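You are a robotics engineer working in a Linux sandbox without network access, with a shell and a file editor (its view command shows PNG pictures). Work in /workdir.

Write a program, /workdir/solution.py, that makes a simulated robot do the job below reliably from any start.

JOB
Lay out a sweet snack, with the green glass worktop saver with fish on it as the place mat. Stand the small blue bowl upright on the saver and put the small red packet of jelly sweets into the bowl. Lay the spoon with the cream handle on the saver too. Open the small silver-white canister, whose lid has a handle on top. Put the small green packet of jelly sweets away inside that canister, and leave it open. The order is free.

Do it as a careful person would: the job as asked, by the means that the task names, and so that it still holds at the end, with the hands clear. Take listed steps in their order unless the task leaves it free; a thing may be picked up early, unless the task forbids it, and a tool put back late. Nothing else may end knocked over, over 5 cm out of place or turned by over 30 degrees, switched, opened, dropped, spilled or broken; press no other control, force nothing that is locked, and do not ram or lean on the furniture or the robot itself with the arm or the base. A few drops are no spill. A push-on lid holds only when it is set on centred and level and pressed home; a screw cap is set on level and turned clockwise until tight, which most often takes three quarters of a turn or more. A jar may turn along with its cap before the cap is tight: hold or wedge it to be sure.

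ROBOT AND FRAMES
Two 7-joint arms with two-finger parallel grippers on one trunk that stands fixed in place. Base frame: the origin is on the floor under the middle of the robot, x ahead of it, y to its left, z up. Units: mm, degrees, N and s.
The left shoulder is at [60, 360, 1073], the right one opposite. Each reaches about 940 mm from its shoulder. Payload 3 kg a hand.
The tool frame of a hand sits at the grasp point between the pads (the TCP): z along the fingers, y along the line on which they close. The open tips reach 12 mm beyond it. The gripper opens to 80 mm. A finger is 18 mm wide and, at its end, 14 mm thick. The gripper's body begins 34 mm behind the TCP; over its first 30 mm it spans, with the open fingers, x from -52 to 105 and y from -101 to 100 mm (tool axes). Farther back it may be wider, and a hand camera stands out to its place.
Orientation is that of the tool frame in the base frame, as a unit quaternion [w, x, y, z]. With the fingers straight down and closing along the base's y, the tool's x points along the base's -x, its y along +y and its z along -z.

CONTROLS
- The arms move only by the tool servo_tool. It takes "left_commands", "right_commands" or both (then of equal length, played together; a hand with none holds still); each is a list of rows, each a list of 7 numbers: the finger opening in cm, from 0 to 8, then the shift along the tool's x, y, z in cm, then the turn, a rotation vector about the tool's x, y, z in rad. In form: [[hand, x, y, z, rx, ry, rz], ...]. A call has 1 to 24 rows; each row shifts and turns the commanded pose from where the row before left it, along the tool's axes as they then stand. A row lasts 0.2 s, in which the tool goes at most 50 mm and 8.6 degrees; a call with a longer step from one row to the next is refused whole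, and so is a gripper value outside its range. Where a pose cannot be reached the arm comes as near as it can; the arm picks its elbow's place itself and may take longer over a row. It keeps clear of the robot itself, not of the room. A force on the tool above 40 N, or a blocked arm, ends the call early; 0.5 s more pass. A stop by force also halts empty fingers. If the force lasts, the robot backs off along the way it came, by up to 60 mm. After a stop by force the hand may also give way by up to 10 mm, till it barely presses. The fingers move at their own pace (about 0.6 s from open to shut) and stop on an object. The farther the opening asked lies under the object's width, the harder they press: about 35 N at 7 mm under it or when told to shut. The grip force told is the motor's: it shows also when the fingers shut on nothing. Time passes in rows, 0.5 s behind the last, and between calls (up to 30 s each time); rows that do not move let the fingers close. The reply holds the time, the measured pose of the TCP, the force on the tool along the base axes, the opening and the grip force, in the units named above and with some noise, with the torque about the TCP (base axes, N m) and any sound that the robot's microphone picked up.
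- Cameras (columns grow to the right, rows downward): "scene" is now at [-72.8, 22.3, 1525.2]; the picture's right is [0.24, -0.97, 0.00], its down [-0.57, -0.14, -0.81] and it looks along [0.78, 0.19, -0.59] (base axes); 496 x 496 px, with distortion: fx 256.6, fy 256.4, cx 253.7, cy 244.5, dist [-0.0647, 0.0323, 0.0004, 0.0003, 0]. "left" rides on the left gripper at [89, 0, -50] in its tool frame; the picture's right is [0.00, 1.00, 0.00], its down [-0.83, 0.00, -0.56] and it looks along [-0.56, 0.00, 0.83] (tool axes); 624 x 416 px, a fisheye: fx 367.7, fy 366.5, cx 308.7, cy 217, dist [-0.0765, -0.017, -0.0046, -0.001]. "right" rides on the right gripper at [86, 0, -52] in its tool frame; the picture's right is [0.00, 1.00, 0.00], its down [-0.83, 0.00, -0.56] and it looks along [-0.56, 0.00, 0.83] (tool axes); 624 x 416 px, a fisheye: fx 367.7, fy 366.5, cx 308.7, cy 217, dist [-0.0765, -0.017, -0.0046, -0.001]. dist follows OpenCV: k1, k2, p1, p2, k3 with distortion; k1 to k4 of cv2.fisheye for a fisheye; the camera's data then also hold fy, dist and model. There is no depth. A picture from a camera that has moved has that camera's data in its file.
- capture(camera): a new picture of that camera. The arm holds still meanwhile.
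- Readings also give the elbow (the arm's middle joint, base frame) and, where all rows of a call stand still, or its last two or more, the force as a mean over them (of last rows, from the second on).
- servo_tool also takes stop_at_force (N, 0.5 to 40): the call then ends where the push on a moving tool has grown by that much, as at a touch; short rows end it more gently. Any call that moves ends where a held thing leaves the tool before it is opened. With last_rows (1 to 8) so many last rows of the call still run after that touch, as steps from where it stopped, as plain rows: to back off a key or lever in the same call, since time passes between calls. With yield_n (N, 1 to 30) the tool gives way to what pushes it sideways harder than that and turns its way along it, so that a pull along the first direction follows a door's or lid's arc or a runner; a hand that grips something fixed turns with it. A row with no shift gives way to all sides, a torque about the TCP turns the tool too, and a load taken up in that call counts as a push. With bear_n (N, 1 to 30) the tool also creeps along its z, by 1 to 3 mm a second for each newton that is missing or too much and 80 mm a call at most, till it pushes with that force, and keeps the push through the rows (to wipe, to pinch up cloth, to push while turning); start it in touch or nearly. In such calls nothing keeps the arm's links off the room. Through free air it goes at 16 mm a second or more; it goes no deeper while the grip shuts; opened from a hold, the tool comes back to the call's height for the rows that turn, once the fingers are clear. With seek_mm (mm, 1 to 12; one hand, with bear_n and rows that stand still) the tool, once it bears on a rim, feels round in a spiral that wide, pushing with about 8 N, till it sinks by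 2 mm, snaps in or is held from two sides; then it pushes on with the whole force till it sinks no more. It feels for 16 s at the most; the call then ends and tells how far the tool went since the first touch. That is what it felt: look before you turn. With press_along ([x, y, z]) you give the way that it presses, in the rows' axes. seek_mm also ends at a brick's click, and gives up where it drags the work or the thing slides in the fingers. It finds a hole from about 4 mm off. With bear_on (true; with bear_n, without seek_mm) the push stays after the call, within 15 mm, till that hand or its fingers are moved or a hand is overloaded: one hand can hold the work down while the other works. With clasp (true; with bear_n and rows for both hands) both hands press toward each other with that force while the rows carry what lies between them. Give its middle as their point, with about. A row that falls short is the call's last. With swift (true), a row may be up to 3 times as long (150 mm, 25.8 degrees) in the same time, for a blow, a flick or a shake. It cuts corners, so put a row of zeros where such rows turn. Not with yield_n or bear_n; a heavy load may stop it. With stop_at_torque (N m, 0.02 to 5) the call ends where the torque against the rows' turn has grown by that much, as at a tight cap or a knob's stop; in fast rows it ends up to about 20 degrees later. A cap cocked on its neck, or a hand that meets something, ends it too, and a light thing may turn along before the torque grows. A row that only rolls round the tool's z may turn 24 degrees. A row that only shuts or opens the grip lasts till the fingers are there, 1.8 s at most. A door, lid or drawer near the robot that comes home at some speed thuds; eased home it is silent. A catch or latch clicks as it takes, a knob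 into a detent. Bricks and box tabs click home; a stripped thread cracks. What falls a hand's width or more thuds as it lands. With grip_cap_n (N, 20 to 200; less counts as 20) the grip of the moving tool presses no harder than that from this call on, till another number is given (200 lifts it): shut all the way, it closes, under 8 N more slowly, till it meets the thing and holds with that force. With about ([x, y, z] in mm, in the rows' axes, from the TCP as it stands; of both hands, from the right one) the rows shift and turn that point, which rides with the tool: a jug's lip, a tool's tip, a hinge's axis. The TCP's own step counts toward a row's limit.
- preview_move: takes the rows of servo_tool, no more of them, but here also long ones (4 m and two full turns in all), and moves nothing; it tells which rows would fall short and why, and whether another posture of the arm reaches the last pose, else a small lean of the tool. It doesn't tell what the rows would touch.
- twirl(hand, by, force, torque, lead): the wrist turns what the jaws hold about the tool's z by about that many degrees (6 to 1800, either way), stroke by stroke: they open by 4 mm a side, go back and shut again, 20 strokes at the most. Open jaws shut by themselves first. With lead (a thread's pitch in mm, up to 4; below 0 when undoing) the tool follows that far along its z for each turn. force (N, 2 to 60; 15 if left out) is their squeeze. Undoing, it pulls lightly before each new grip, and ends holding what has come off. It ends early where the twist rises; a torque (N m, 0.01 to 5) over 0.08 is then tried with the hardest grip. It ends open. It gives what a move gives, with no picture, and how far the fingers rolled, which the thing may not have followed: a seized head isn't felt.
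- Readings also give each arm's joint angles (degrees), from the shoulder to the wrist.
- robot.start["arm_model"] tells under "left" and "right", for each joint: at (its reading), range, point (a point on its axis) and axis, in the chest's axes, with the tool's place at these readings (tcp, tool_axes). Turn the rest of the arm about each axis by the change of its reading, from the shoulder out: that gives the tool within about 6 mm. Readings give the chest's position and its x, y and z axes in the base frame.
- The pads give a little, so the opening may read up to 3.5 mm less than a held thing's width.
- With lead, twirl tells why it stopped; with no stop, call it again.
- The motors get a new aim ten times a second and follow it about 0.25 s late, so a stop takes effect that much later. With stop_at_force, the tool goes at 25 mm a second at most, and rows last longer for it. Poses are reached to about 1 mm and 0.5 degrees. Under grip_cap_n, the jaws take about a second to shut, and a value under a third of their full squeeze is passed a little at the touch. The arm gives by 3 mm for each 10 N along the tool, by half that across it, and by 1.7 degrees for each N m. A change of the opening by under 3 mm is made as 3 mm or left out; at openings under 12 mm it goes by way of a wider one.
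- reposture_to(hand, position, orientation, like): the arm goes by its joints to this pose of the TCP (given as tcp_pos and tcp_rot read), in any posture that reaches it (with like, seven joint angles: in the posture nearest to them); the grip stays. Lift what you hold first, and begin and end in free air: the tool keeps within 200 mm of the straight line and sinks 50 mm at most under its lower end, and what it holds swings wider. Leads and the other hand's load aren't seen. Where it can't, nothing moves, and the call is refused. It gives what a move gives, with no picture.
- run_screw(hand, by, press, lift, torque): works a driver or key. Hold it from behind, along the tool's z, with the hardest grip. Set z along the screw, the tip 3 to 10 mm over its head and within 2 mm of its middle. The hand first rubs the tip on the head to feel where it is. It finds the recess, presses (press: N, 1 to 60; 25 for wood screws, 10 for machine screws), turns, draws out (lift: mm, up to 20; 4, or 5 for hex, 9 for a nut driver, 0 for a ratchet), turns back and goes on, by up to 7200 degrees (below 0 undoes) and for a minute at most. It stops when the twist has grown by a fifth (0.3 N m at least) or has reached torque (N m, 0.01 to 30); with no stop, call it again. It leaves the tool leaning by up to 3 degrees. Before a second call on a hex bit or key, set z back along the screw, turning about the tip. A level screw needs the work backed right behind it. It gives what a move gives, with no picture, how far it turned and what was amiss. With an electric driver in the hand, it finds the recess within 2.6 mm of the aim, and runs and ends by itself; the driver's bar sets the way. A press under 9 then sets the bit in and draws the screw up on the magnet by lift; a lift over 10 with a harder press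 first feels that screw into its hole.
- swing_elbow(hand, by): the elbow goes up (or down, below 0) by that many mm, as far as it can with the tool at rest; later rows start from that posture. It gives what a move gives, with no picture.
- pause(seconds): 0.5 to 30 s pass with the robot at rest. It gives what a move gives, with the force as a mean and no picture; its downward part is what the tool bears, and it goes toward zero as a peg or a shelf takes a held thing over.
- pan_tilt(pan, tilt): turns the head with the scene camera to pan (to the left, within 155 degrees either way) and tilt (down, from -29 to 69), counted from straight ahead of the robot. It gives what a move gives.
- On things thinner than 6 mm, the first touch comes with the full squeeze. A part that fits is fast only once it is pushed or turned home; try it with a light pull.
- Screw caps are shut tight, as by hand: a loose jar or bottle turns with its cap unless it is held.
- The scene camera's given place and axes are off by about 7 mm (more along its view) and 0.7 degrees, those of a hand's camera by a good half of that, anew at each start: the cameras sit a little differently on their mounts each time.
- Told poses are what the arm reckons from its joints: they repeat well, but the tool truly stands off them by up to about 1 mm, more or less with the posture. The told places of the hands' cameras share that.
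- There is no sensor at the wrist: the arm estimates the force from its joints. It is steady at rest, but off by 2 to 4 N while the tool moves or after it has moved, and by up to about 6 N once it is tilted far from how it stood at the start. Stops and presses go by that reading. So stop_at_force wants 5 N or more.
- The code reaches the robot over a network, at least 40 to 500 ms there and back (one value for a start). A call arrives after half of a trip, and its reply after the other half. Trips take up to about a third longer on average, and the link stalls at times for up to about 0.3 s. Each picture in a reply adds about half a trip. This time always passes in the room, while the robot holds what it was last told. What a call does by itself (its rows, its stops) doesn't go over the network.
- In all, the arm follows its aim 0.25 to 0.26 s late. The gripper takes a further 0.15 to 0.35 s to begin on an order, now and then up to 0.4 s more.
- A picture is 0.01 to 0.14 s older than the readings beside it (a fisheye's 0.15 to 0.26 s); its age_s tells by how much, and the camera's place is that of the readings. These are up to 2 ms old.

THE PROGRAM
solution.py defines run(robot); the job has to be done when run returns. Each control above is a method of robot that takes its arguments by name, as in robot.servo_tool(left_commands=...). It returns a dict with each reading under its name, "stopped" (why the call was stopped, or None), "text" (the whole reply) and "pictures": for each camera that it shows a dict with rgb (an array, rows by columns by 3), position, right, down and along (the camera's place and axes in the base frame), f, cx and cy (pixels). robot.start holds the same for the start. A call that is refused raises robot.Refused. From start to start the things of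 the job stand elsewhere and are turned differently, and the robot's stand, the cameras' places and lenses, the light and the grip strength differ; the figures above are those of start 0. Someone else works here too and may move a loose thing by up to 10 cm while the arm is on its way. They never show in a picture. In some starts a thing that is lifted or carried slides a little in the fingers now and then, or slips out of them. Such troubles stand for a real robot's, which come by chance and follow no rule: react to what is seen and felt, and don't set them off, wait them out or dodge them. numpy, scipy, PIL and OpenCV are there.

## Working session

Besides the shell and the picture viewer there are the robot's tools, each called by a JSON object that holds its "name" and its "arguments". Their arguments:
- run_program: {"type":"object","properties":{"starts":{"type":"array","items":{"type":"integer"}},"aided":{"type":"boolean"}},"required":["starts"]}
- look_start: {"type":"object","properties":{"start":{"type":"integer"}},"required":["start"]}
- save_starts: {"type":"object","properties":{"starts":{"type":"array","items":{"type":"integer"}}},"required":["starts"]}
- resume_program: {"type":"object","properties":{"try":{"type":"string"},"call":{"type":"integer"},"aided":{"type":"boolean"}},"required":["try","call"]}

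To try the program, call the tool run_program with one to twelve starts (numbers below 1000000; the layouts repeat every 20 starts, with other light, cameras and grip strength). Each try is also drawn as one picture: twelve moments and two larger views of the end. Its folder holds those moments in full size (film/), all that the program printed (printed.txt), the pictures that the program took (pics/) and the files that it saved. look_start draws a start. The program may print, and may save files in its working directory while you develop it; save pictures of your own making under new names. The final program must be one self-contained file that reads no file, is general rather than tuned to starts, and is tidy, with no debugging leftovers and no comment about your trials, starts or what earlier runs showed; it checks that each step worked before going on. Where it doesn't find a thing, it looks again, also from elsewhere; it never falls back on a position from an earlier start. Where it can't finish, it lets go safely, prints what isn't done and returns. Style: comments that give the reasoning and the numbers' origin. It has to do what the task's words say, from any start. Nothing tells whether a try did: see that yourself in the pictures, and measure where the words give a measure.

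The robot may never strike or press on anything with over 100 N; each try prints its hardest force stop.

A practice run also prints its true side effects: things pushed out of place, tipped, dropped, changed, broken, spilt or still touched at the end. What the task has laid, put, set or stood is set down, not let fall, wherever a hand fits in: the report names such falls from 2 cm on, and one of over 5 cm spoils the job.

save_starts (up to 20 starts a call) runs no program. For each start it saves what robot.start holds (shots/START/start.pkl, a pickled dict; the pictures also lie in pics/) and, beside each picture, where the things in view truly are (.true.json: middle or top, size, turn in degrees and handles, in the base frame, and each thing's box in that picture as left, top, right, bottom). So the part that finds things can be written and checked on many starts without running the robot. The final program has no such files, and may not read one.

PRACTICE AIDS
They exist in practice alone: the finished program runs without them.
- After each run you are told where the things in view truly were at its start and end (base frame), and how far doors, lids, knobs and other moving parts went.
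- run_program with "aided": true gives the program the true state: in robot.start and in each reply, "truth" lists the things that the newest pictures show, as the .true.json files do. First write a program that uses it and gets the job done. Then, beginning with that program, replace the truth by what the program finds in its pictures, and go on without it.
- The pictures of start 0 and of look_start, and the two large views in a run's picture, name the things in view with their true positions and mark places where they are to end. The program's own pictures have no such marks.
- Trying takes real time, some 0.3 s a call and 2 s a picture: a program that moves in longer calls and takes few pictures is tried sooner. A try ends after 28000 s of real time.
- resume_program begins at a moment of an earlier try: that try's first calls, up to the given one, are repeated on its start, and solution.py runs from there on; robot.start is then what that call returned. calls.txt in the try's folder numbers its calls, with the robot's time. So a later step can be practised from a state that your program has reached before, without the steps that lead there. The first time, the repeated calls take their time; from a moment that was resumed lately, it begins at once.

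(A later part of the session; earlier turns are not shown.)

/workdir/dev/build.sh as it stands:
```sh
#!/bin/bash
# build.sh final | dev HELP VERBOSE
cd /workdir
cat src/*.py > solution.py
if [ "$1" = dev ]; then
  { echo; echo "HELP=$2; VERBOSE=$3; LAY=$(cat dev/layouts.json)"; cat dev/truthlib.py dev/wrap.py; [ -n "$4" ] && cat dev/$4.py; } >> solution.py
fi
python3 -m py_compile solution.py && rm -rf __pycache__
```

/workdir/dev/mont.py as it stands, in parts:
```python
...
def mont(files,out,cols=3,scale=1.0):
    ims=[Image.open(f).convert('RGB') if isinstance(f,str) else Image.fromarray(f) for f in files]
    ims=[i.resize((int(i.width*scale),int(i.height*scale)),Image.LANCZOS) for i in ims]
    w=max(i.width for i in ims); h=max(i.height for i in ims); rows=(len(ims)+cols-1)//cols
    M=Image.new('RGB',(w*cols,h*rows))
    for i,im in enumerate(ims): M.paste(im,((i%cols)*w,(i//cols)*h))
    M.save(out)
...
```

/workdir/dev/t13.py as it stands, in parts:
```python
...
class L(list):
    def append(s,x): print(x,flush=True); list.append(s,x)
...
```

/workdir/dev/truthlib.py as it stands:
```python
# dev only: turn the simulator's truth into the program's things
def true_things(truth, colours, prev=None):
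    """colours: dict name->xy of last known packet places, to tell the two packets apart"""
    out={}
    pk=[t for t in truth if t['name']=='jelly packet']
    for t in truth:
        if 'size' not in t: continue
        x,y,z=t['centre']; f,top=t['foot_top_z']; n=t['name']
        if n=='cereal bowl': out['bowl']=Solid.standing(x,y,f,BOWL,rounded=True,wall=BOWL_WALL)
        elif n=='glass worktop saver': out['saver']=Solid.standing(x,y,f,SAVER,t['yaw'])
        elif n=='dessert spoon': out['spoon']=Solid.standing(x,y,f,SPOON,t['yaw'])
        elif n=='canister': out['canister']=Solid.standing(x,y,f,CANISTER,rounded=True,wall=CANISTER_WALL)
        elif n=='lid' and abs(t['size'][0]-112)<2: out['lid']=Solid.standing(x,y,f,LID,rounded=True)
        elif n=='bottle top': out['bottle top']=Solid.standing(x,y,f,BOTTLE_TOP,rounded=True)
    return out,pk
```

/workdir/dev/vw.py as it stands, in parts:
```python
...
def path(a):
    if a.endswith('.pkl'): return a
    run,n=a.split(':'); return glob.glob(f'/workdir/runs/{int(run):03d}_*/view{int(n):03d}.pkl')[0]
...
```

View /workdir/v/a.png

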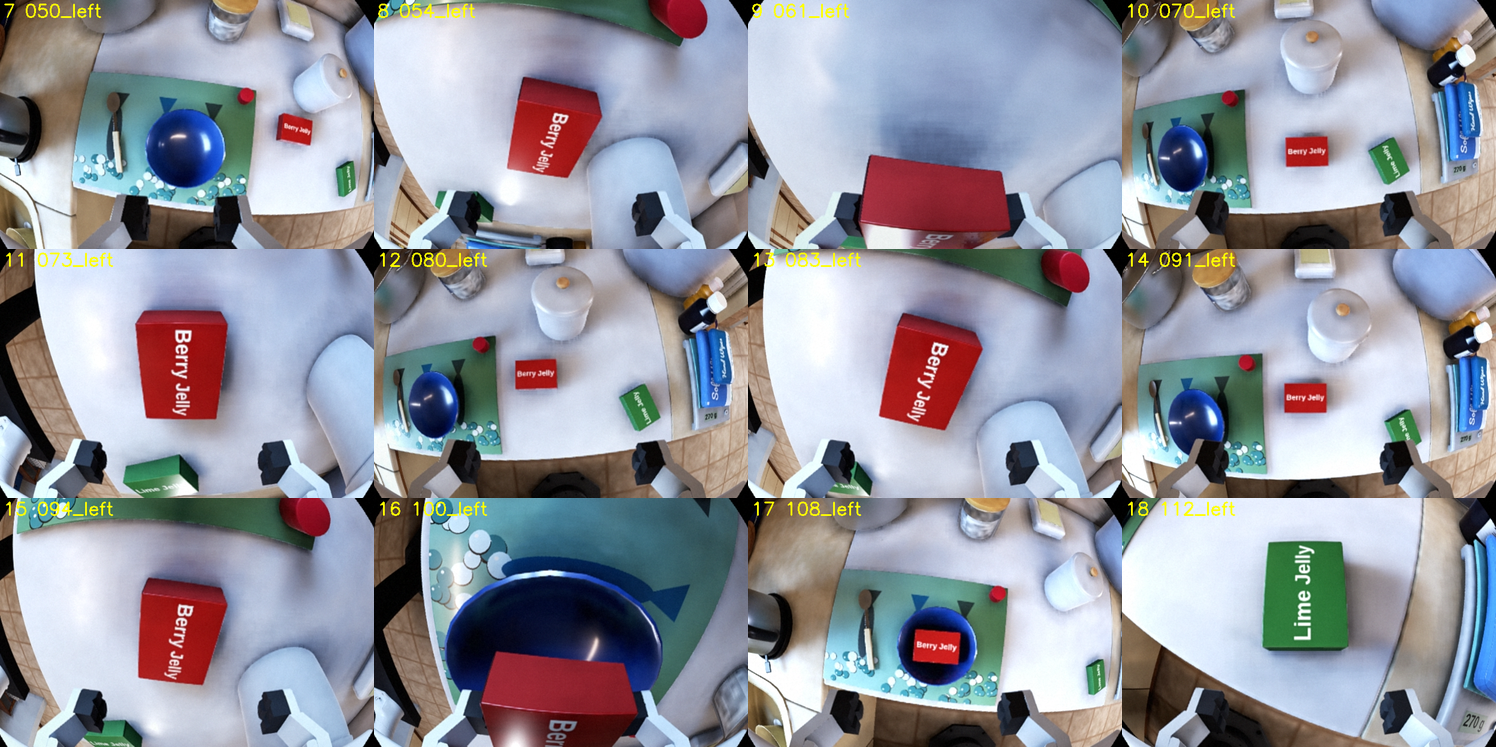

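```bash
cd /workdir && dev/build.sh final && cp -r src old/src_1700 && md5sum solution.py && tail -4 solution.py
```

```text
0a18eb9c2c49ccb83d171b0dee8924bc  solution.py
    for goal in unmet:
        print(f"Not done: {goal.words}.")
    if not unmet:
        print("The snack is laid out and the green packet is in the open canister.")
```

{"name": "run_program", "arguments": {"starts": [71,73,63,65,68,61,60,62,64,66], "aided": false}}

```text
start 71: the program ran to its end; ended at 275 s after 121 calls; force stops 0; side effects: none; picture: runs/016_start71/film.png
truly, at the start (base frame, mm): cereal bowl middle [905.0, 306.0, 938.0], turned 0.0 degrees; glass worktop saver middle [690.0, 301.0, 913.0], turned 0.0 degrees; jelly packet middle [717.0, -13.0, 925.0], turned -56.0 degrees; dessert spoon middle [599.0, 11.0, 914.0], turned 90.0 degrees; canister middle [904.0, 41.0, 977.0], turned 104.0 degrees; jelly packet middle [754.0, -192.0, 925.0], turned 7.0 degrees; medicine bottle cap middle [833.0, -316.0, 1068.0], turned -50.0 degrees; wipes pack middle [725.0, -355.0, 994.0]; wipes pack middle [700.0, -350.0, 964.0]
truly, at the end (base frame, mm): cereal bowl middle [673.0, 245.0, 944.0], turned 3.0 degrees; glass worktop saver middle [690.0, 301.0, 913.0], turned 0.0 degrees; jelly packet middle [673.0, 246.0, 952.0], turned -60.0 degrees; dessert spoon middle [692.0, 403.0, 920.0], turned 15.0 degrees; canister middle [904.0, 41.0, 977.0], turned 104.0 degrees; jelly packet middle [911.0, 37.0, 956.0], turned -81.0 degrees; kitchen scale tare button middle [582.0, -402.0, 938.0], slid to -0.0 (shut 0.0, open 3.0); wipes pack middle [725.0, -355.0, 994.0]; kettle lid middle [650.0, 792.0, 1135.0], turned to -0.0 degrees (shut 0.0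, open 82.0); wipes pack middle [700.0, -350.0, 964.0]; kitchen scale middle [670.0, -357.0, 929.0], turned 0.0 degrees; medicine bottle cap middle [833.0, -316.0, 1068.0], turned -50.0 degrees; electric kettle middle [645.0, 768.0, 1028.0], turned -100.0 degrees; kettle switch middle [541.0, 755.0, 948.0], turned to 0.0 degrees (shut 0.0, open 14.0)
truly, parts that move: kettle lid turns from 0 (shut) to 82 (open) degrees: -0 at the start, -0 to -0 on the way, -0 at the end; kettle switch turns from 0 (shut) to 14 (open) degrees: 0 at the start, 0 to 0 on the way, 0 at the end; kitchen scale tare button slides from 0 (shut) to 3 (open) mm: -0 at the start, -0 to -0 on the way, -0 at the end; dishwasher program dial turns from 0 (shut) to 240 (open) degrees: 0 at the start, 0 to 0 on the way, 0 at the end; end cupboard top drawer slides from 0 (shut) to 380 (open) mm: 0 at the start, 0 to 0 on the way, 0 at the end
The snack is laid out and the green packet is in the open canister.

start 73: the program ran to its end; ended at 285 s after 128 calls; force stops 0; side effects: none; picture: runs/016_start73/film.png
truly, at the start (base frame, mm): cereal bowl middle [905.0, 389.0, 938.0], turned 0.0 degrees; glass worktop saver middle [690.0, 384.0, 913.0], turned 0.0 degrees; jelly packet middle [745.0, 55.0, 925.0], turned -106.0 degrees; dessert spoon middle [613.0, 1.0, 914.0], turned -112.0 degrees; canister middle [883.0, -6.0, 977.0], turned 117.0 degrees; jelly packet middle [596.0, -236.0, 925.0], turned 5.0 degrees
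truly, at the end (base frame, mm): cereal bowl middle [666.0, 330.0, 944.0], turned 31.0 degrees; glass worktop saver middle [690.0, 384.0, 913.0], turned 0.0 degrees; jelly packet middle [666.0, 330.0, 951.0], turned -79.0 degrees; dessert spoon middle [690.0, 486.0, 920.0], turned 0.0 degrees; canister middle [883.0, -6.0, 977.0], turned 117.0 degrees; jelly packet middle [884.0, -5.0, 956.0], turned -45.0 degrees; kettle lid middle [650.0, 742.0, 1135.0], turned to -0.0 degrees (shut 0.0, open 82.0); kitchen scale tare button middle [582.0, -452.0, 938.0], slid to -0.0 (shut 0.0, open 3.0); wipes pack middle [725.0, -405.0, 994.0]; wipes pack middle [700.0, -400.0, 964.0]; kitchen scale middle [670.0, -407.0, 929.0], turned 0.0 degrees; medicine bottle cap middle [833.0, -366.0, 1068.0], turned -50.0 degrees; electric kettle middle [645.0, 718.0, 1028.0], turned -100.0 degrees; kettle switch middle [541.0, 705.0, 948.0], turned to 0.0 degrees (shut 0.0, open 14.0); medicine bottle middle [833.0, -366.0, 996.0], turned -50.0 degrees
truly, parts that move: kettle lid turns from 0 (shut) to 82 (open) degrees: -0 at the start, -0 to -0 on the way, -0 at the end; kettle switch turns from 0 (shut) to 14 (open) degrees: 0 at the start, 0 to 0 on the way, 0 at the end; kitchen scale tare button slides from 0 (shut) to 3 (open) mm: -0 at the start, -0 to -0 on the way, -0 at the end; dishwasher program dial turns from 0 (shut) to 240 (open) degrees: 0 at the start, 0 to 0 on the way, 0 at the end; end cupboard top drawer slides from 0 (shut) to 380 (open) mm: 0 at the start, 0 to 0 on the way, 0 at the end; kitchen roll turns from 0 (shut) to 360 (open) degrees: 0 at the start, 0 to 0 on the way, 0 at the end
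Setback: the red packet slipped out of the left hand.
Setback: the green packet slipped out of the right hand.
The snack is laid out and the green packet is in the open canister.

start 63: the program ran to its end; ended at 224 s after 106 calls; force stops 0; side effects: none; picture: runs/016_start63/film.png
truly, at the start (base frame, mm): cereal bowl middle [905.0, 390.0, 938.0], turned 0.0 degrees; glass worktop saver middle [690.0, 385.0, 913.0], turned 0.0 degrees; jelly packet middle [747.0, 79.0, 925.0], turned 42.0 degrees; dessert spoon middle [599.0, 95.0, 914.0], turned 90.0 degrees; canister middle [924.0, -101.0, 977.0], turned 45.0 degrees; jelly packet middle [638.0, -89.0, 925.0], turned -68.0 degrees
truly, at the end (base frame, mm): cereal bowl middle [671.0, 326.0, 944.0], turned 36.0 degrees; glass worktop saver middle [690.0, 385.0, 913.0], turned 0.0 degrees; jelly packet middle [671.0, 328.0, 951.0], turned 40.0 degrees; dessert spoon middle [689.0, 487.0, 920.0], turned 15.0 degrees; canister middle [924.0, -102.0, 977.0], turned 45.0 degrees; jelly packet middle [926.0, -102.0, 956.0], turned -144.0 degrees; kitchen scale tare button middle [582.0, -452.0, 938.0], slid to -0.0 (shut 0.0, open 3.0); wipes pack middle [725.0, -405.0, 994.0]; wipes pack middle [700.0, -400.0, 964.0]; medicine bottle cap middle [833.0, -366.0, 1068.0], turned -50.0 degrees; kitchen scale middle [670.0, -407.0, 929.0], turned 0.0 degrees; electric kettle middle [645.0, 718.0, 1028.0], turned -100.0 degrees; kettle switch middle [541.0, 705.0, 948.0], turned to 0.0 degrees (shut 0.0, open 14.0); medicine bottle middle [833.0, -366.0, 996.0], turned -50.0 degrees
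truly, parts that move: kettle lid turns from 0 (shut) to 82 (open) degrees: -0 at the start, -0 to -0 on the way, -0 at the end; kettle switch turns from 0 (shut) to 14 (open) degrees: 0 at the start, 0 to 0 on the way, 0 at the end; kitchen scale tare button slides from 0 (shut) to 3 (open) mm: -0 at the start, -0 to -0 on the way, -0 at the end; dishwasher program dial turns from 0 (shut) to 240 (open) degrees: 0 at the start, 0 to 0 on the way, 0 at the end; end cupboard top drawer slides from 0 (shut) to 380 (open) mm: 0 at the start, 0 to 0 on the way, 0 at the end; kitchen roll turns from 0 (shut) to 360 (open) degrees: 0 at the start, 0 to 0 on the way, 0 at the end
The snack is laid out and the green packet is in the open canister.

start 65: the program ran to its end; ended at 269 s after 119 calls; force stops 0; side effects: none; picture: runs/016_start65/film.png
truly, at the start (base frame, mm): cereal bowl middle [858.0, 240.0, 938.0], turned 0.0 degrees; glass worktop saver middle [643.0, 235.0, 913.0], turned 0.0 degrees; jelly packet middle [723.0, -314.0, 925.0], turned -128.0 degrees; dessert spoon middle [624.0, -36.0, 914.0], turned 176.0 degrees; canister middle [899.0, -62.0, 977.0], turned 48.0 degrees; jelly packet middle [710.0, -129.0, 925.0], turned 88.0 degrees
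truly, at the end (base frame, mm): cereal bowl middle [625.0, 178.0, 944.0], turned 23.0 degrees; glass worktop saver middle [643.0, 235.0, 913.0], turned 0.0 degrees; jelly packet middle [628.0, 178.0, 951.0], turned -11.0 degrees; dessert spoon middle [646.0, 334.0, 920.0], turned 0.0 degrees; canister middle [898.0, -62.0, 977.0], turned 48.0 degrees; jelly packet middle [906.0, -58.0, 956.0], turned -121.0 degrees; kettle lid middle [650.0, 692.0, 1135.0], turned to -0.0 degrees (shut 0.0, open 82.0); kitchen scale tare button middle [582.0, -502.0, 938.0], slid to -0.0 (shut 0.0, open 3.0); wipes pack middle [725.0, -455.0, 994.0]; wipes pack middle [700.0, -450.0, 964.0]; electric kettle middle [645.0, 668.0, 1028.0], turned -100.0 degrees; medicine bottle cap middle [833.0, -416.0, 1068.0], turned -50.0 degrees; kettle switch middle [541.0, 655.0, 948.0], turned to 0.0 degrees (shut 0.0, open 14.0); kitchen scale middle [670.0, -457.0, 929.0], turned 0.0 degrees; medicine bottle middle [833.0, -416.0, 996.0], turned -50.0 degrees; kettle base middle [650.0, 695.0, 921.0], turned -100.0 degrees
truly, parts that move: kettle lid turns from 0 (shut) to 82 (open) degrees: -0 at the start, -0 to -0 on the way, -0 at the end; kettle switch turns from 0 (shut) to 14 (open) degrees: 0 at the start, 0 to 0 on the way, 0 at the end; kitchen scale tare button slides from 0 (shut) to 3 (open) mm: -0 at the start, -0 to -0 on the way, -0 at the end; dishwasher program dial turns from 0 (shut) to 240 (open) degrees: 0 at the start, 0 to 0 on the way, 0 at the end; end cupboard top drawer slides from 0 (shut) to 380 (open) mm: 0 at the start, 0 to 0 on the way, 0 at the end
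Setback: the red packet slipped out of the right hand.
The snack is laid out and the green packet is in the open canister.

start 68: the program ran to its end; ended at 257 s after 121 calls; force stops 0; side effects: none; picture: runs/016_start68/film.png
truly, at the start (base frame, mm): cereal bowl middle [916.0, 340.0, 938.0], turned 0.0 degrees; glass worktop saver middle [701.0, 335.0, 913.0], turned 0.0 degrees; jelly packet middle [712.0, 22.0, 925.0], turned 42.0 degrees; dessert spoon middle [617.0, -11.0, 914.0], turned -85.0 degrees; canister middle [888.0, -43.0, 977.0], turned 137.0 degrees; jelly packet middle [749.0, -113.0, 925.0], turned 58.0 degrees; kitchen scale tare button middle [632.0, -402.0, 938.0], slid to -0.0 (shut 0.0, open 3.0); wipes pack middle [775.0, -355.0, 994.0]; wipes pack middle [750.0, -350.0, 964.0]; bottle top middle [811.0, 165.0, 931.0], turned 0.0 degrees
truly, at the end (base frame, mm): cereal bowl middle [682.0, 273.0, 944.0], turned 3.0 degrees; glass worktop saver middle [701.0, 335.0, 913.0], turned 0.0 degrees; jelly packet middle [683.0, 273.0, 951.0], turned 39.0 degrees; dessert spoon middle [700.0, 433.0, 920.0], turned 0.0 degrees; canister middle [888.0, -43.0, 977.0], turned 137.0 degrees; jelly packet middle [891.0, -42.0, 956.0], turned -31.0 degrees; kitchen scale tare button middle [632.0, -402.0, 938.0], slid to -0.0 (shut 0.0, open 3.0); kettle lid middle [700.0, 792.0, 1135.0], turned to -0.0 degrees (shut 0.0, open 82.0); wipes pack middle [775.0, -355.0, 994.0]; wipes pack middle [750.0, -350.0, 964.0]; kitchen scale middle [720.0, -357.0, 929.0], turned 0.0 degrees; kettle switch middle [591.0, 755.0, 948.0], turned to 0.0 degrees (shut 0.0, open 14.0); medicine bottle cap middle [883.0, -316.0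, 1068.0], turned -50.0 degrees; electric kettle middle [695.0, 768.0, 1028.0], turned -100.0 degrees
truly, parts that move: kitchen scale tare button slides from 0 (shut) to 3 (open) mm: -0 at the start, -0 to -0 on the way, -0 at the end; kettle lid turns from 0 (shut) to 82 (open) degrees: -0 at the start, -0 to -0 on the way, -0 at the end; kettle switch turns from 0 (shut) to 14 (open) degrees: 0 at the start, 0 to 0 on the way, 0 at the end; dishwasher program dial turns from 0 (shut) to 240 (open) degrees: 0 at the start, 0 to 0 on the way, 0 at the end; end cupboard top drawer slides from 0 (shut) to 380 (open) mm: 0 at the start, 0 to 0 on the way, 0 at the end
The snack is laid out and the green packet is in the open canister.

start 61: the program ran to its end; ended at 254 s after 118 calls; force stops 0; side effects: none; picture: runs/016_start61/film.png
truly, at the start (base frame, mm): cereal bowl middle [905.0, 277.0, 938.0], turned 0.0 degrees; glass worktop saver middle [690.0, 272.0, 913.0], turned 0.0 degrees; jelly packet middle [639.0, -165.0, 925.0], turned 164.0 degrees; dessert spoon middle [599.0, -18.0, 914.0], turned 90.0 degrees; canister middle [891.0, -90.0, 977.0], turned 160.0 degrees; jelly packet middle [787.0, -274.0, 925.0], turned 92.0 degrees; bottle top middle [800.0, 102.0, 931.0], turned 0.0 degrees
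truly, at the end (base frame, mm): cereal bowl middle [669.0, 216.0, 944.0], turned 2.0 degrees; glass worktop saver middle [690.0, 272.0, 913.0], turned 0.0 degrees; jelly packet middle [669.0, 216.0, 951.0], turned -180.0 degrees; dessert spoon middle [689.0, 374.0, 920.0], turned 1.0 degrees; canister middle [891.0, -91.0, 977.0], turned 160.0 degrees; jelly packet middle [892.0, -88.0, 956.0], turned 171.0 degrees; kettle lid middle [650.0, 692.0, 1135.0], turned to -0.0 degrees (shut 0.0, open 82.0); kitchen scale tare button middle [582.0, -502.0, 938.0], slid to -0.0 (shut 0.0, open 3.0); wipes pack middle [725.0, -455.0, 994.0]; wipes pack middle [700.0, -450.0, 964.0]; electric kettle middle [645.0, 668.0, 1028.0], turned -100.0 degrees; medicine bottle cap middle [833.0, -416.0, 1068.0], turned -50.0 degrees; kettle switch middle [541.0, 655.0, 948.0], turned to 0.0 degrees (shut 0.0, open 14.0); kitchen scale middle [670.0, -457.0, 929.0], turned 0.0 degrees; medicine bottle middle [833.0, -416.0, 996.0], turned -50.0 degrees; kettle base middle [650.0, 695.0, 921.0], turned -100.0 degrees
truly, parts that move: kettle lid turns from 0 (shut) to 82 (open) degrees: -0 at the start, -0 to -0 on the way, -0 at the end; kettle switch turns from 0 (shut) to 14 (open) degrees: 0 at the start, 0 to 0 on the way, 0 at the end; kitchen scale tare button slides from 0 (shut) to 3 (open) mm: -0 at the start, -0 to -0 on the way, -0 at the end; dishwasher program dial turns from 0 (shut) to 240 (open) degrees: 0 at the start, 0 to 0 on the way, 0 at the end; end cupboard top drawer slides from 0 (shut) to 380 (open) mm: 0 at the start, 0 to 0 on the way, 0 at the end; kitchen roll turns from 0 (shut) to 360 (open) degrees: 0 at the start, 0 to 0 on the way, 0 at the end
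The snack is laid out and the green packet is in the open canister.

start 60: the program ran to its end; ended at 402 s after 159 calls; force stops 0; side effects: none; picture: runs/016_start60/film.png
truly, at the start (base frame, mm): cereal bowl middle [870.0, 340.0, 938.0], turned 0.0 degrees; glass worktop saver middle [655.0, 335.0, 913.0], turned 0.0 degrees; jelly packet middle [652.0, 70.0, 925.0], turned 29.0 degrees; dessert spoon middle [609.0, -31.0, 914.0], turned -168.0 degrees; canister middle [810.0, -55.0, 977.0], turned -107.0 degrees; jelly packet middle [577.0, -129.0, 925.0], turned -134.0 degrees
truly, at the end (base frame, mm): cereal bowl middle [639.0, 269.0, 944.0], turned 29.0 degrees; glass worktop saver middle [655.0, 335.0, 913.0], turned 0.0 degrees; jelly packet middle [640.0, 269.0, 951.0], turned 30.0 degrees; dessert spoon middle [652.0, 431.0, 920.0], turned 0.0 degrees; canister middle [812.0, -57.0, 977.0], turned -108.0 degrees; jelly packet middle [810.0, -57.0, 956.0], turned 88.0 degrees; kitchen scale tare button middle [582.0, -402.0, 938.0], slid to -0.0 (shut 0.0, open 3.0); wipes pack middle [725.0, -355.0, 994.0]; kettle lid middle [650.0, 792.0, 1135.0], turned to -0.0 degrees (shut 0.0, open 82.0); wipes pack middle [700.0, -350.0, 964.0]; kitchen scale middle [670.0, -357.0, 929.0], turned 0.0 degrees; medicine bottle cap middle [833.0, -316.0, 1068.0], turned -50.0 degrees; electric kettle middle [645.0, 768.0, 1028.0], turned -100.0 degrees; kettle switch middle [541.0, 755.0, 948.0], turned to 0.0 degrees (shut 0.0, open 14.0)
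truly, parts that move: kettle lid turns from 0 (shut) to 82 (open) degrees: -0 at the start, -0 to -0 on the way, -0 at the end; kettle switch turns from 0 (shut) to 14 (open) degrees: 0 at the start, 0 to 0 on the way, 0 at the end; kitchen scale tare button slides from 0 (shut) to 3 (open) mm: -0 at the start, -0 to -0 on the way, -0 at the end; end cupboard top drawer slides from 0 (shut) to 380 (open) mm: 0 at the start, 0 to 0 on the way, 0 at the end; dishwasher program dial turns from 0 (shut) to 240 (open) degrees: 0 at the start, 0 to 0 on the way, 0 at the end
Setback: the spoon slipped out of the left hand.
Setback: the left hand did not get hold of the bowl.
Setback: the green packet slipped out of the right hand.
The snack is laid out and the green packet is in the open canister.

start 62: the program ran to its end; ended at 297 s after 124 calls; force stops 0; side effects: none; picture: runs/016_start62/film.png
truly, at the start (base frame, mm): cereal bowl middle [905.0, 298.0, 938.0], turned 0.0 degrees; glass worktop saver middle [690.0, 293.0, 913.0], turned 0.0 degrees; jelly packet middle [822.0, -120.0, 925.0], turned 20.0 degrees; dessert spoon middle [562.0, -26.0, 914.0], turned -89.0 degrees; canister middle [826.0, -1.0, 977.0], turned 3.0 degrees; jelly packet middle [787.0, -269.0, 925.0], turned -66.0 degrees
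truly, at the end (base frame, mm): cereal bowl middle [674.0, 231.0, 944.0], turned 4.0 degrees; glass worktop saver middle [690.0, 293.0, 913.0], turned 0.0 degrees; jelly packet middle [674.0, 232.0, 950.0], turned 40.0 degrees; dessert spoon middle [693.0, 391.0, 920.0], turned 0.0 degrees; canister middle [827.0, -1.0, 977.0], turned 3.0 degrees; jelly packet middle [829.0, -2.0, 956.0], turned -159.0 degrees; kettle lid middle [650.0, 692.0, 1135.0], turned to -0.0 degrees (shut 0.0, open 82.0); kitchen scale tare button middle [582.0, -502.0, 938.0], slid to -0.0 (shut 0.0, open 3.0); wipes pack middle [725.0, -455.0, 994.0]; wipes pack middle [700.0, -450.0, 964.0]; electric kettle middle [645.0, 668.0, 1028.0], turned -100.0 degrees; medicine bottle cap middle [833.0, -416.0, 1068.0], turned -50.0 degrees; kettle switch middle [541.0, 655.0, 948.0], turned to 0.0 degrees (shut 0.0, open 14.0); kitchen scale middle [670.0, -457.0, 929.0], turned 0.0 degrees; medicine bottle middle [833.0, -416.0, 996.0], turned -50.0 degrees; kettle base middle [650.0, 695.0, 921.0], turned -100.0 degrees
truly, parts that move: kettle lid turns from 0 (shut) to 82 (open) degrees: -0 at the start, -0 to -0 on the way, -0 at the end; kettle switch turns from 0 (shut) to 14 (open) degrees: 0 at the start, 0 to 0 on the way, 0 at the end; kitchen scale tare button slides from 0 (shut) to 3 (open) mm: -0 at the start, -0 to -0 on the way, -0 at the end; dishwasher program dial turns from 0 (shut) to 240 (open) degrees: 0 at the start, 0 to 0 on the way, 0 at the end; end cupboard top drawer slides from 0 (shut) to 380 (open) mm: 0 at the start, 0 to 0 on the way, 0 at the end
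Setback: the spoon slipped out of the left hand.
Setback: the red packet slipped out of the right hand.
The snack is laid out and the green packet is in the open canister.

start 64: the program ran to its end; ended at 231 s after 104 calls; force stops 0; side effects: none; picture: runs/016_start64/film.png
truly, at the start (base frame, mm): cereal bowl middle [905.0, 270.0, 938.0], turned 0.0 degrees; glass worktop saver middle [690.0, 265.0, 913.0], turned 0.0 degrees; jelly packet middle [670.0, -62.0, 925.0], turned -76.0 degrees; dessert spoon middle [599.0, -25.0, 914.0], turned 90.0 degrees; canister middle [796.0, -173.0, 977.0], turned -108.0 degrees; jelly packet middle [772.0, -31.0, 925.0], turned 163.0 degrees; lid middle [796.0, -173.0, 1053.0], turned -108.0 degrees; wipes pack middle [725.0, -455.0, 994.0]; wipes pack middle [700.0, -450.0, 964.0]; kitchen scale tare button middle [582.0, -502.0, 938.0], slid to -0.0 (shut 0.0, open 3.0); medicine bottle cap middle [833.0, -416.0, 1068.0], turned -50.0 degrees
truly, at the end (base frame, mm): cereal bowl middle [671.0, 212.0, 944.0], turned 5.0 degrees; glass worktop saver middle [690.0, 265.0, 913.0], turned 0.0 degrees; jelly packet middle [670.0, 212.0, 951.0], turned -71.0 degrees; dessert spoon middle [693.0, 370.0, 920.0], turned -1.0 degrees; canister middle [796.0, -173.0, 977.0], turned -108.0 degrees; jelly packet middle [795.0, -174.0, 956.0], turned -88.0 degrees; kettle lid middle [650.0, 692.0, 1135.0], turned to -0.0 degrees (shut 0.0, open 82.0); kitchen scale tare button middle [582.0, -502.0, 938.0], slid to -0.0 (shut 0.0, open 3.0); wipes pack middle [725.0, -455.0, 994.0]; wipes pack middle [700.0, -450.0, 964.0]; electric kettle middle [645.0, 668.0, 1028.0], turned -100.0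 degrees; medicine bottle cap middle [833.0, -416.0, 1068.0], turned -50.0 degrees; kettle switch middle [541.0, 655.0, 948.0], turned to 0.0 degrees (shut 0.0, open 14.0); kitchen scale middle [670.0, -457.0, 929.0], turned 0.0 degrees; medicine bottle middle [833.0, -416.0, 996.0], turned -50.0 degrees; kettle base middle [650.0, 695.0, 921.0], turned -100.0 degrees
truly, parts that move: kitchen scale tare button slides from 0 (shut) to 3 (open) mm: -0 at the start, -0 to -0 on the way, -0 at the end; kettle lid turns from 0 (shut) to 82 (open) degrees: -0 at the start, -0 to -0 on the way, -0 at the end; kettle switch turns from 0 (shut) to 14 (open) degrees: 0 at the start, 0 to 0 on the way, 0 at the end; dishwasher program dial turns from 0 (shut) to 240 (open) degrees: 0 at the start, 0 to 0 on the way, 0 at the end; end cupboard top drawer slides from 0 (shut) to 380 (open) mm: 0 at the start, 0 to 0 on the way, 0 at the end; kitchen roll turns from 0 (shut) to 360 (open) degrees: 0 at the start, 0 to 0 on the way, 0 at the end
The snack is laid out and the green packet is in the open canister.

start 66: the program ran to its end; ended at 400 s after 156 calls; force stops 0; side effects: none; picture: runs/016_start66/film.png
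truly, at the start (base frame, mm): cereal bowl middle [905.0, 349.0, 938.0], turned 0.0 degrees; glass worktop saver middle [690.0, 344.0, 913.0], turned 0.0 degrees; jelly packet middle [719.0, -124.0, 925.0], turned 92.0 degrees; dessert spoon middle [599.0, 54.0, 914.0], turned 90.0 degrees; canister middle [726.0, 16.0, 977.0], turned 51.0 degrees; jelly packet middle [614.0, -131.0, 925.0], turned 178.0 degrees; lid middle [726.0, 16.0, 1053.0], turned 51.0 degrees; medicine bottle cap middle [833.0, -366.0, 1068.0], turned -50.0 degrees; wipes pack middle [725.0, -405.0, 994.0]; wipes pack middle [700.0, -400.0, 964.0]
truly, at the end (base frame, mm): cereal bowl middle [670.0, 290.0, 944.0], turned 19.0 degrees; glass worktop saver middle [690.0, 344.0, 913.0], turned 0.0 degrees; jelly packet middle [670.0, 291.0, 952.0], turned -130.0 degrees; dessert spoon middle [689.0, 444.0, 920.0], turned 15.0 degrees; canister middle [726.0, 16.0, 977.0], turned 51.0 degrees; jelly packet middle [725.0, 13.0, 956.0], turned 68.0 degrees; kettle lid middle [650.0, 742.0, 1135.0], turned to -0.0 degrees (shut 0.0, open 82.0); kitchen scale tare button middle [582.0, -452.0, 938.0], slid to -0.0 (shut 0.0, open 3.0); wipes pack middle [725.0, -405.0, 994.0]; wipes pack middle [700.0, -400.0, 964.0]; kitchen scale middle [670.0, -407.0, 929.0], turned 0.0 degrees; medicine bottle cap middle [833.0, -366.0, 1068.0], turned -50.0 degrees; electric kettle middle [645.0, 718.0, 1028.0], turned -100.0 degrees; kettle switch middle [541.0, 705.0, 948.0], turned to 0.0 degrees (shut 0.0, open 14.0); medicine bottle middle [833.0, -366.0, 996.0], turned -50.0 degrees
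truly, parts that move: kettle lid turns from 0 (shut) to 82 (open) degrees: -0 at the start, -0 to -0 on the way, -0 at the end; kettle switch turns from 0 (shut) to 14 (open) degrees: 0 at the start, 0 to 0 on the way, 0 at the end; kitchen scale tare button slides from 0 (shut) to 3 (open) mm: -0 at the start, -0 to -0 on the way, -0 at the end; dishwasher program dial turns from 0 (shut) to 240 (open) degrees: 0 at the start, 0 to 0 on the way, 0 at the end; end cupboard top drawer slides from 0 (shut) to 380 (open) mm: 0 at the start, 0 to 0 on the way, 0 at the end; dishwasher start button slides from 0 (shut) to 2 (open) mm: -0 at the start, -0 to -0 on the way, -0 at the end
Setback: the right hand did not get hold of the red packet.
Setback: there is no handy place for the red packet.
The snack is laid out and the green packet is in the open canister.
```

```bash
cd /workdir && cat > dev/ends.py <<'EOF'
import sys; sys.path.insert(0,'/workdir/dev'); from mont import mont
import cv2,glob,os,json
ims=[]
for d in sorted(glob.glob(f'/workdir/runs/{sys.argv[1]}_start*')):
    fs=[f for f in sorted(glob.glob(d+'/pics/*.png')) if 'scene' not in f][-2:]
    for f in fs:
        im=cv2.imread(f)[...,::-1].copy(); cv2.putText(im,d[-2:]+' '+os.path.basename(f)[:-4],(5,28),0,1.0,(255,255,0),2); ims.append(im)
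mont(ims,'/workdir/v/a.png',4,0.62)
EOF
python3 dev/ends.py 016
```

```text
(no output)
```

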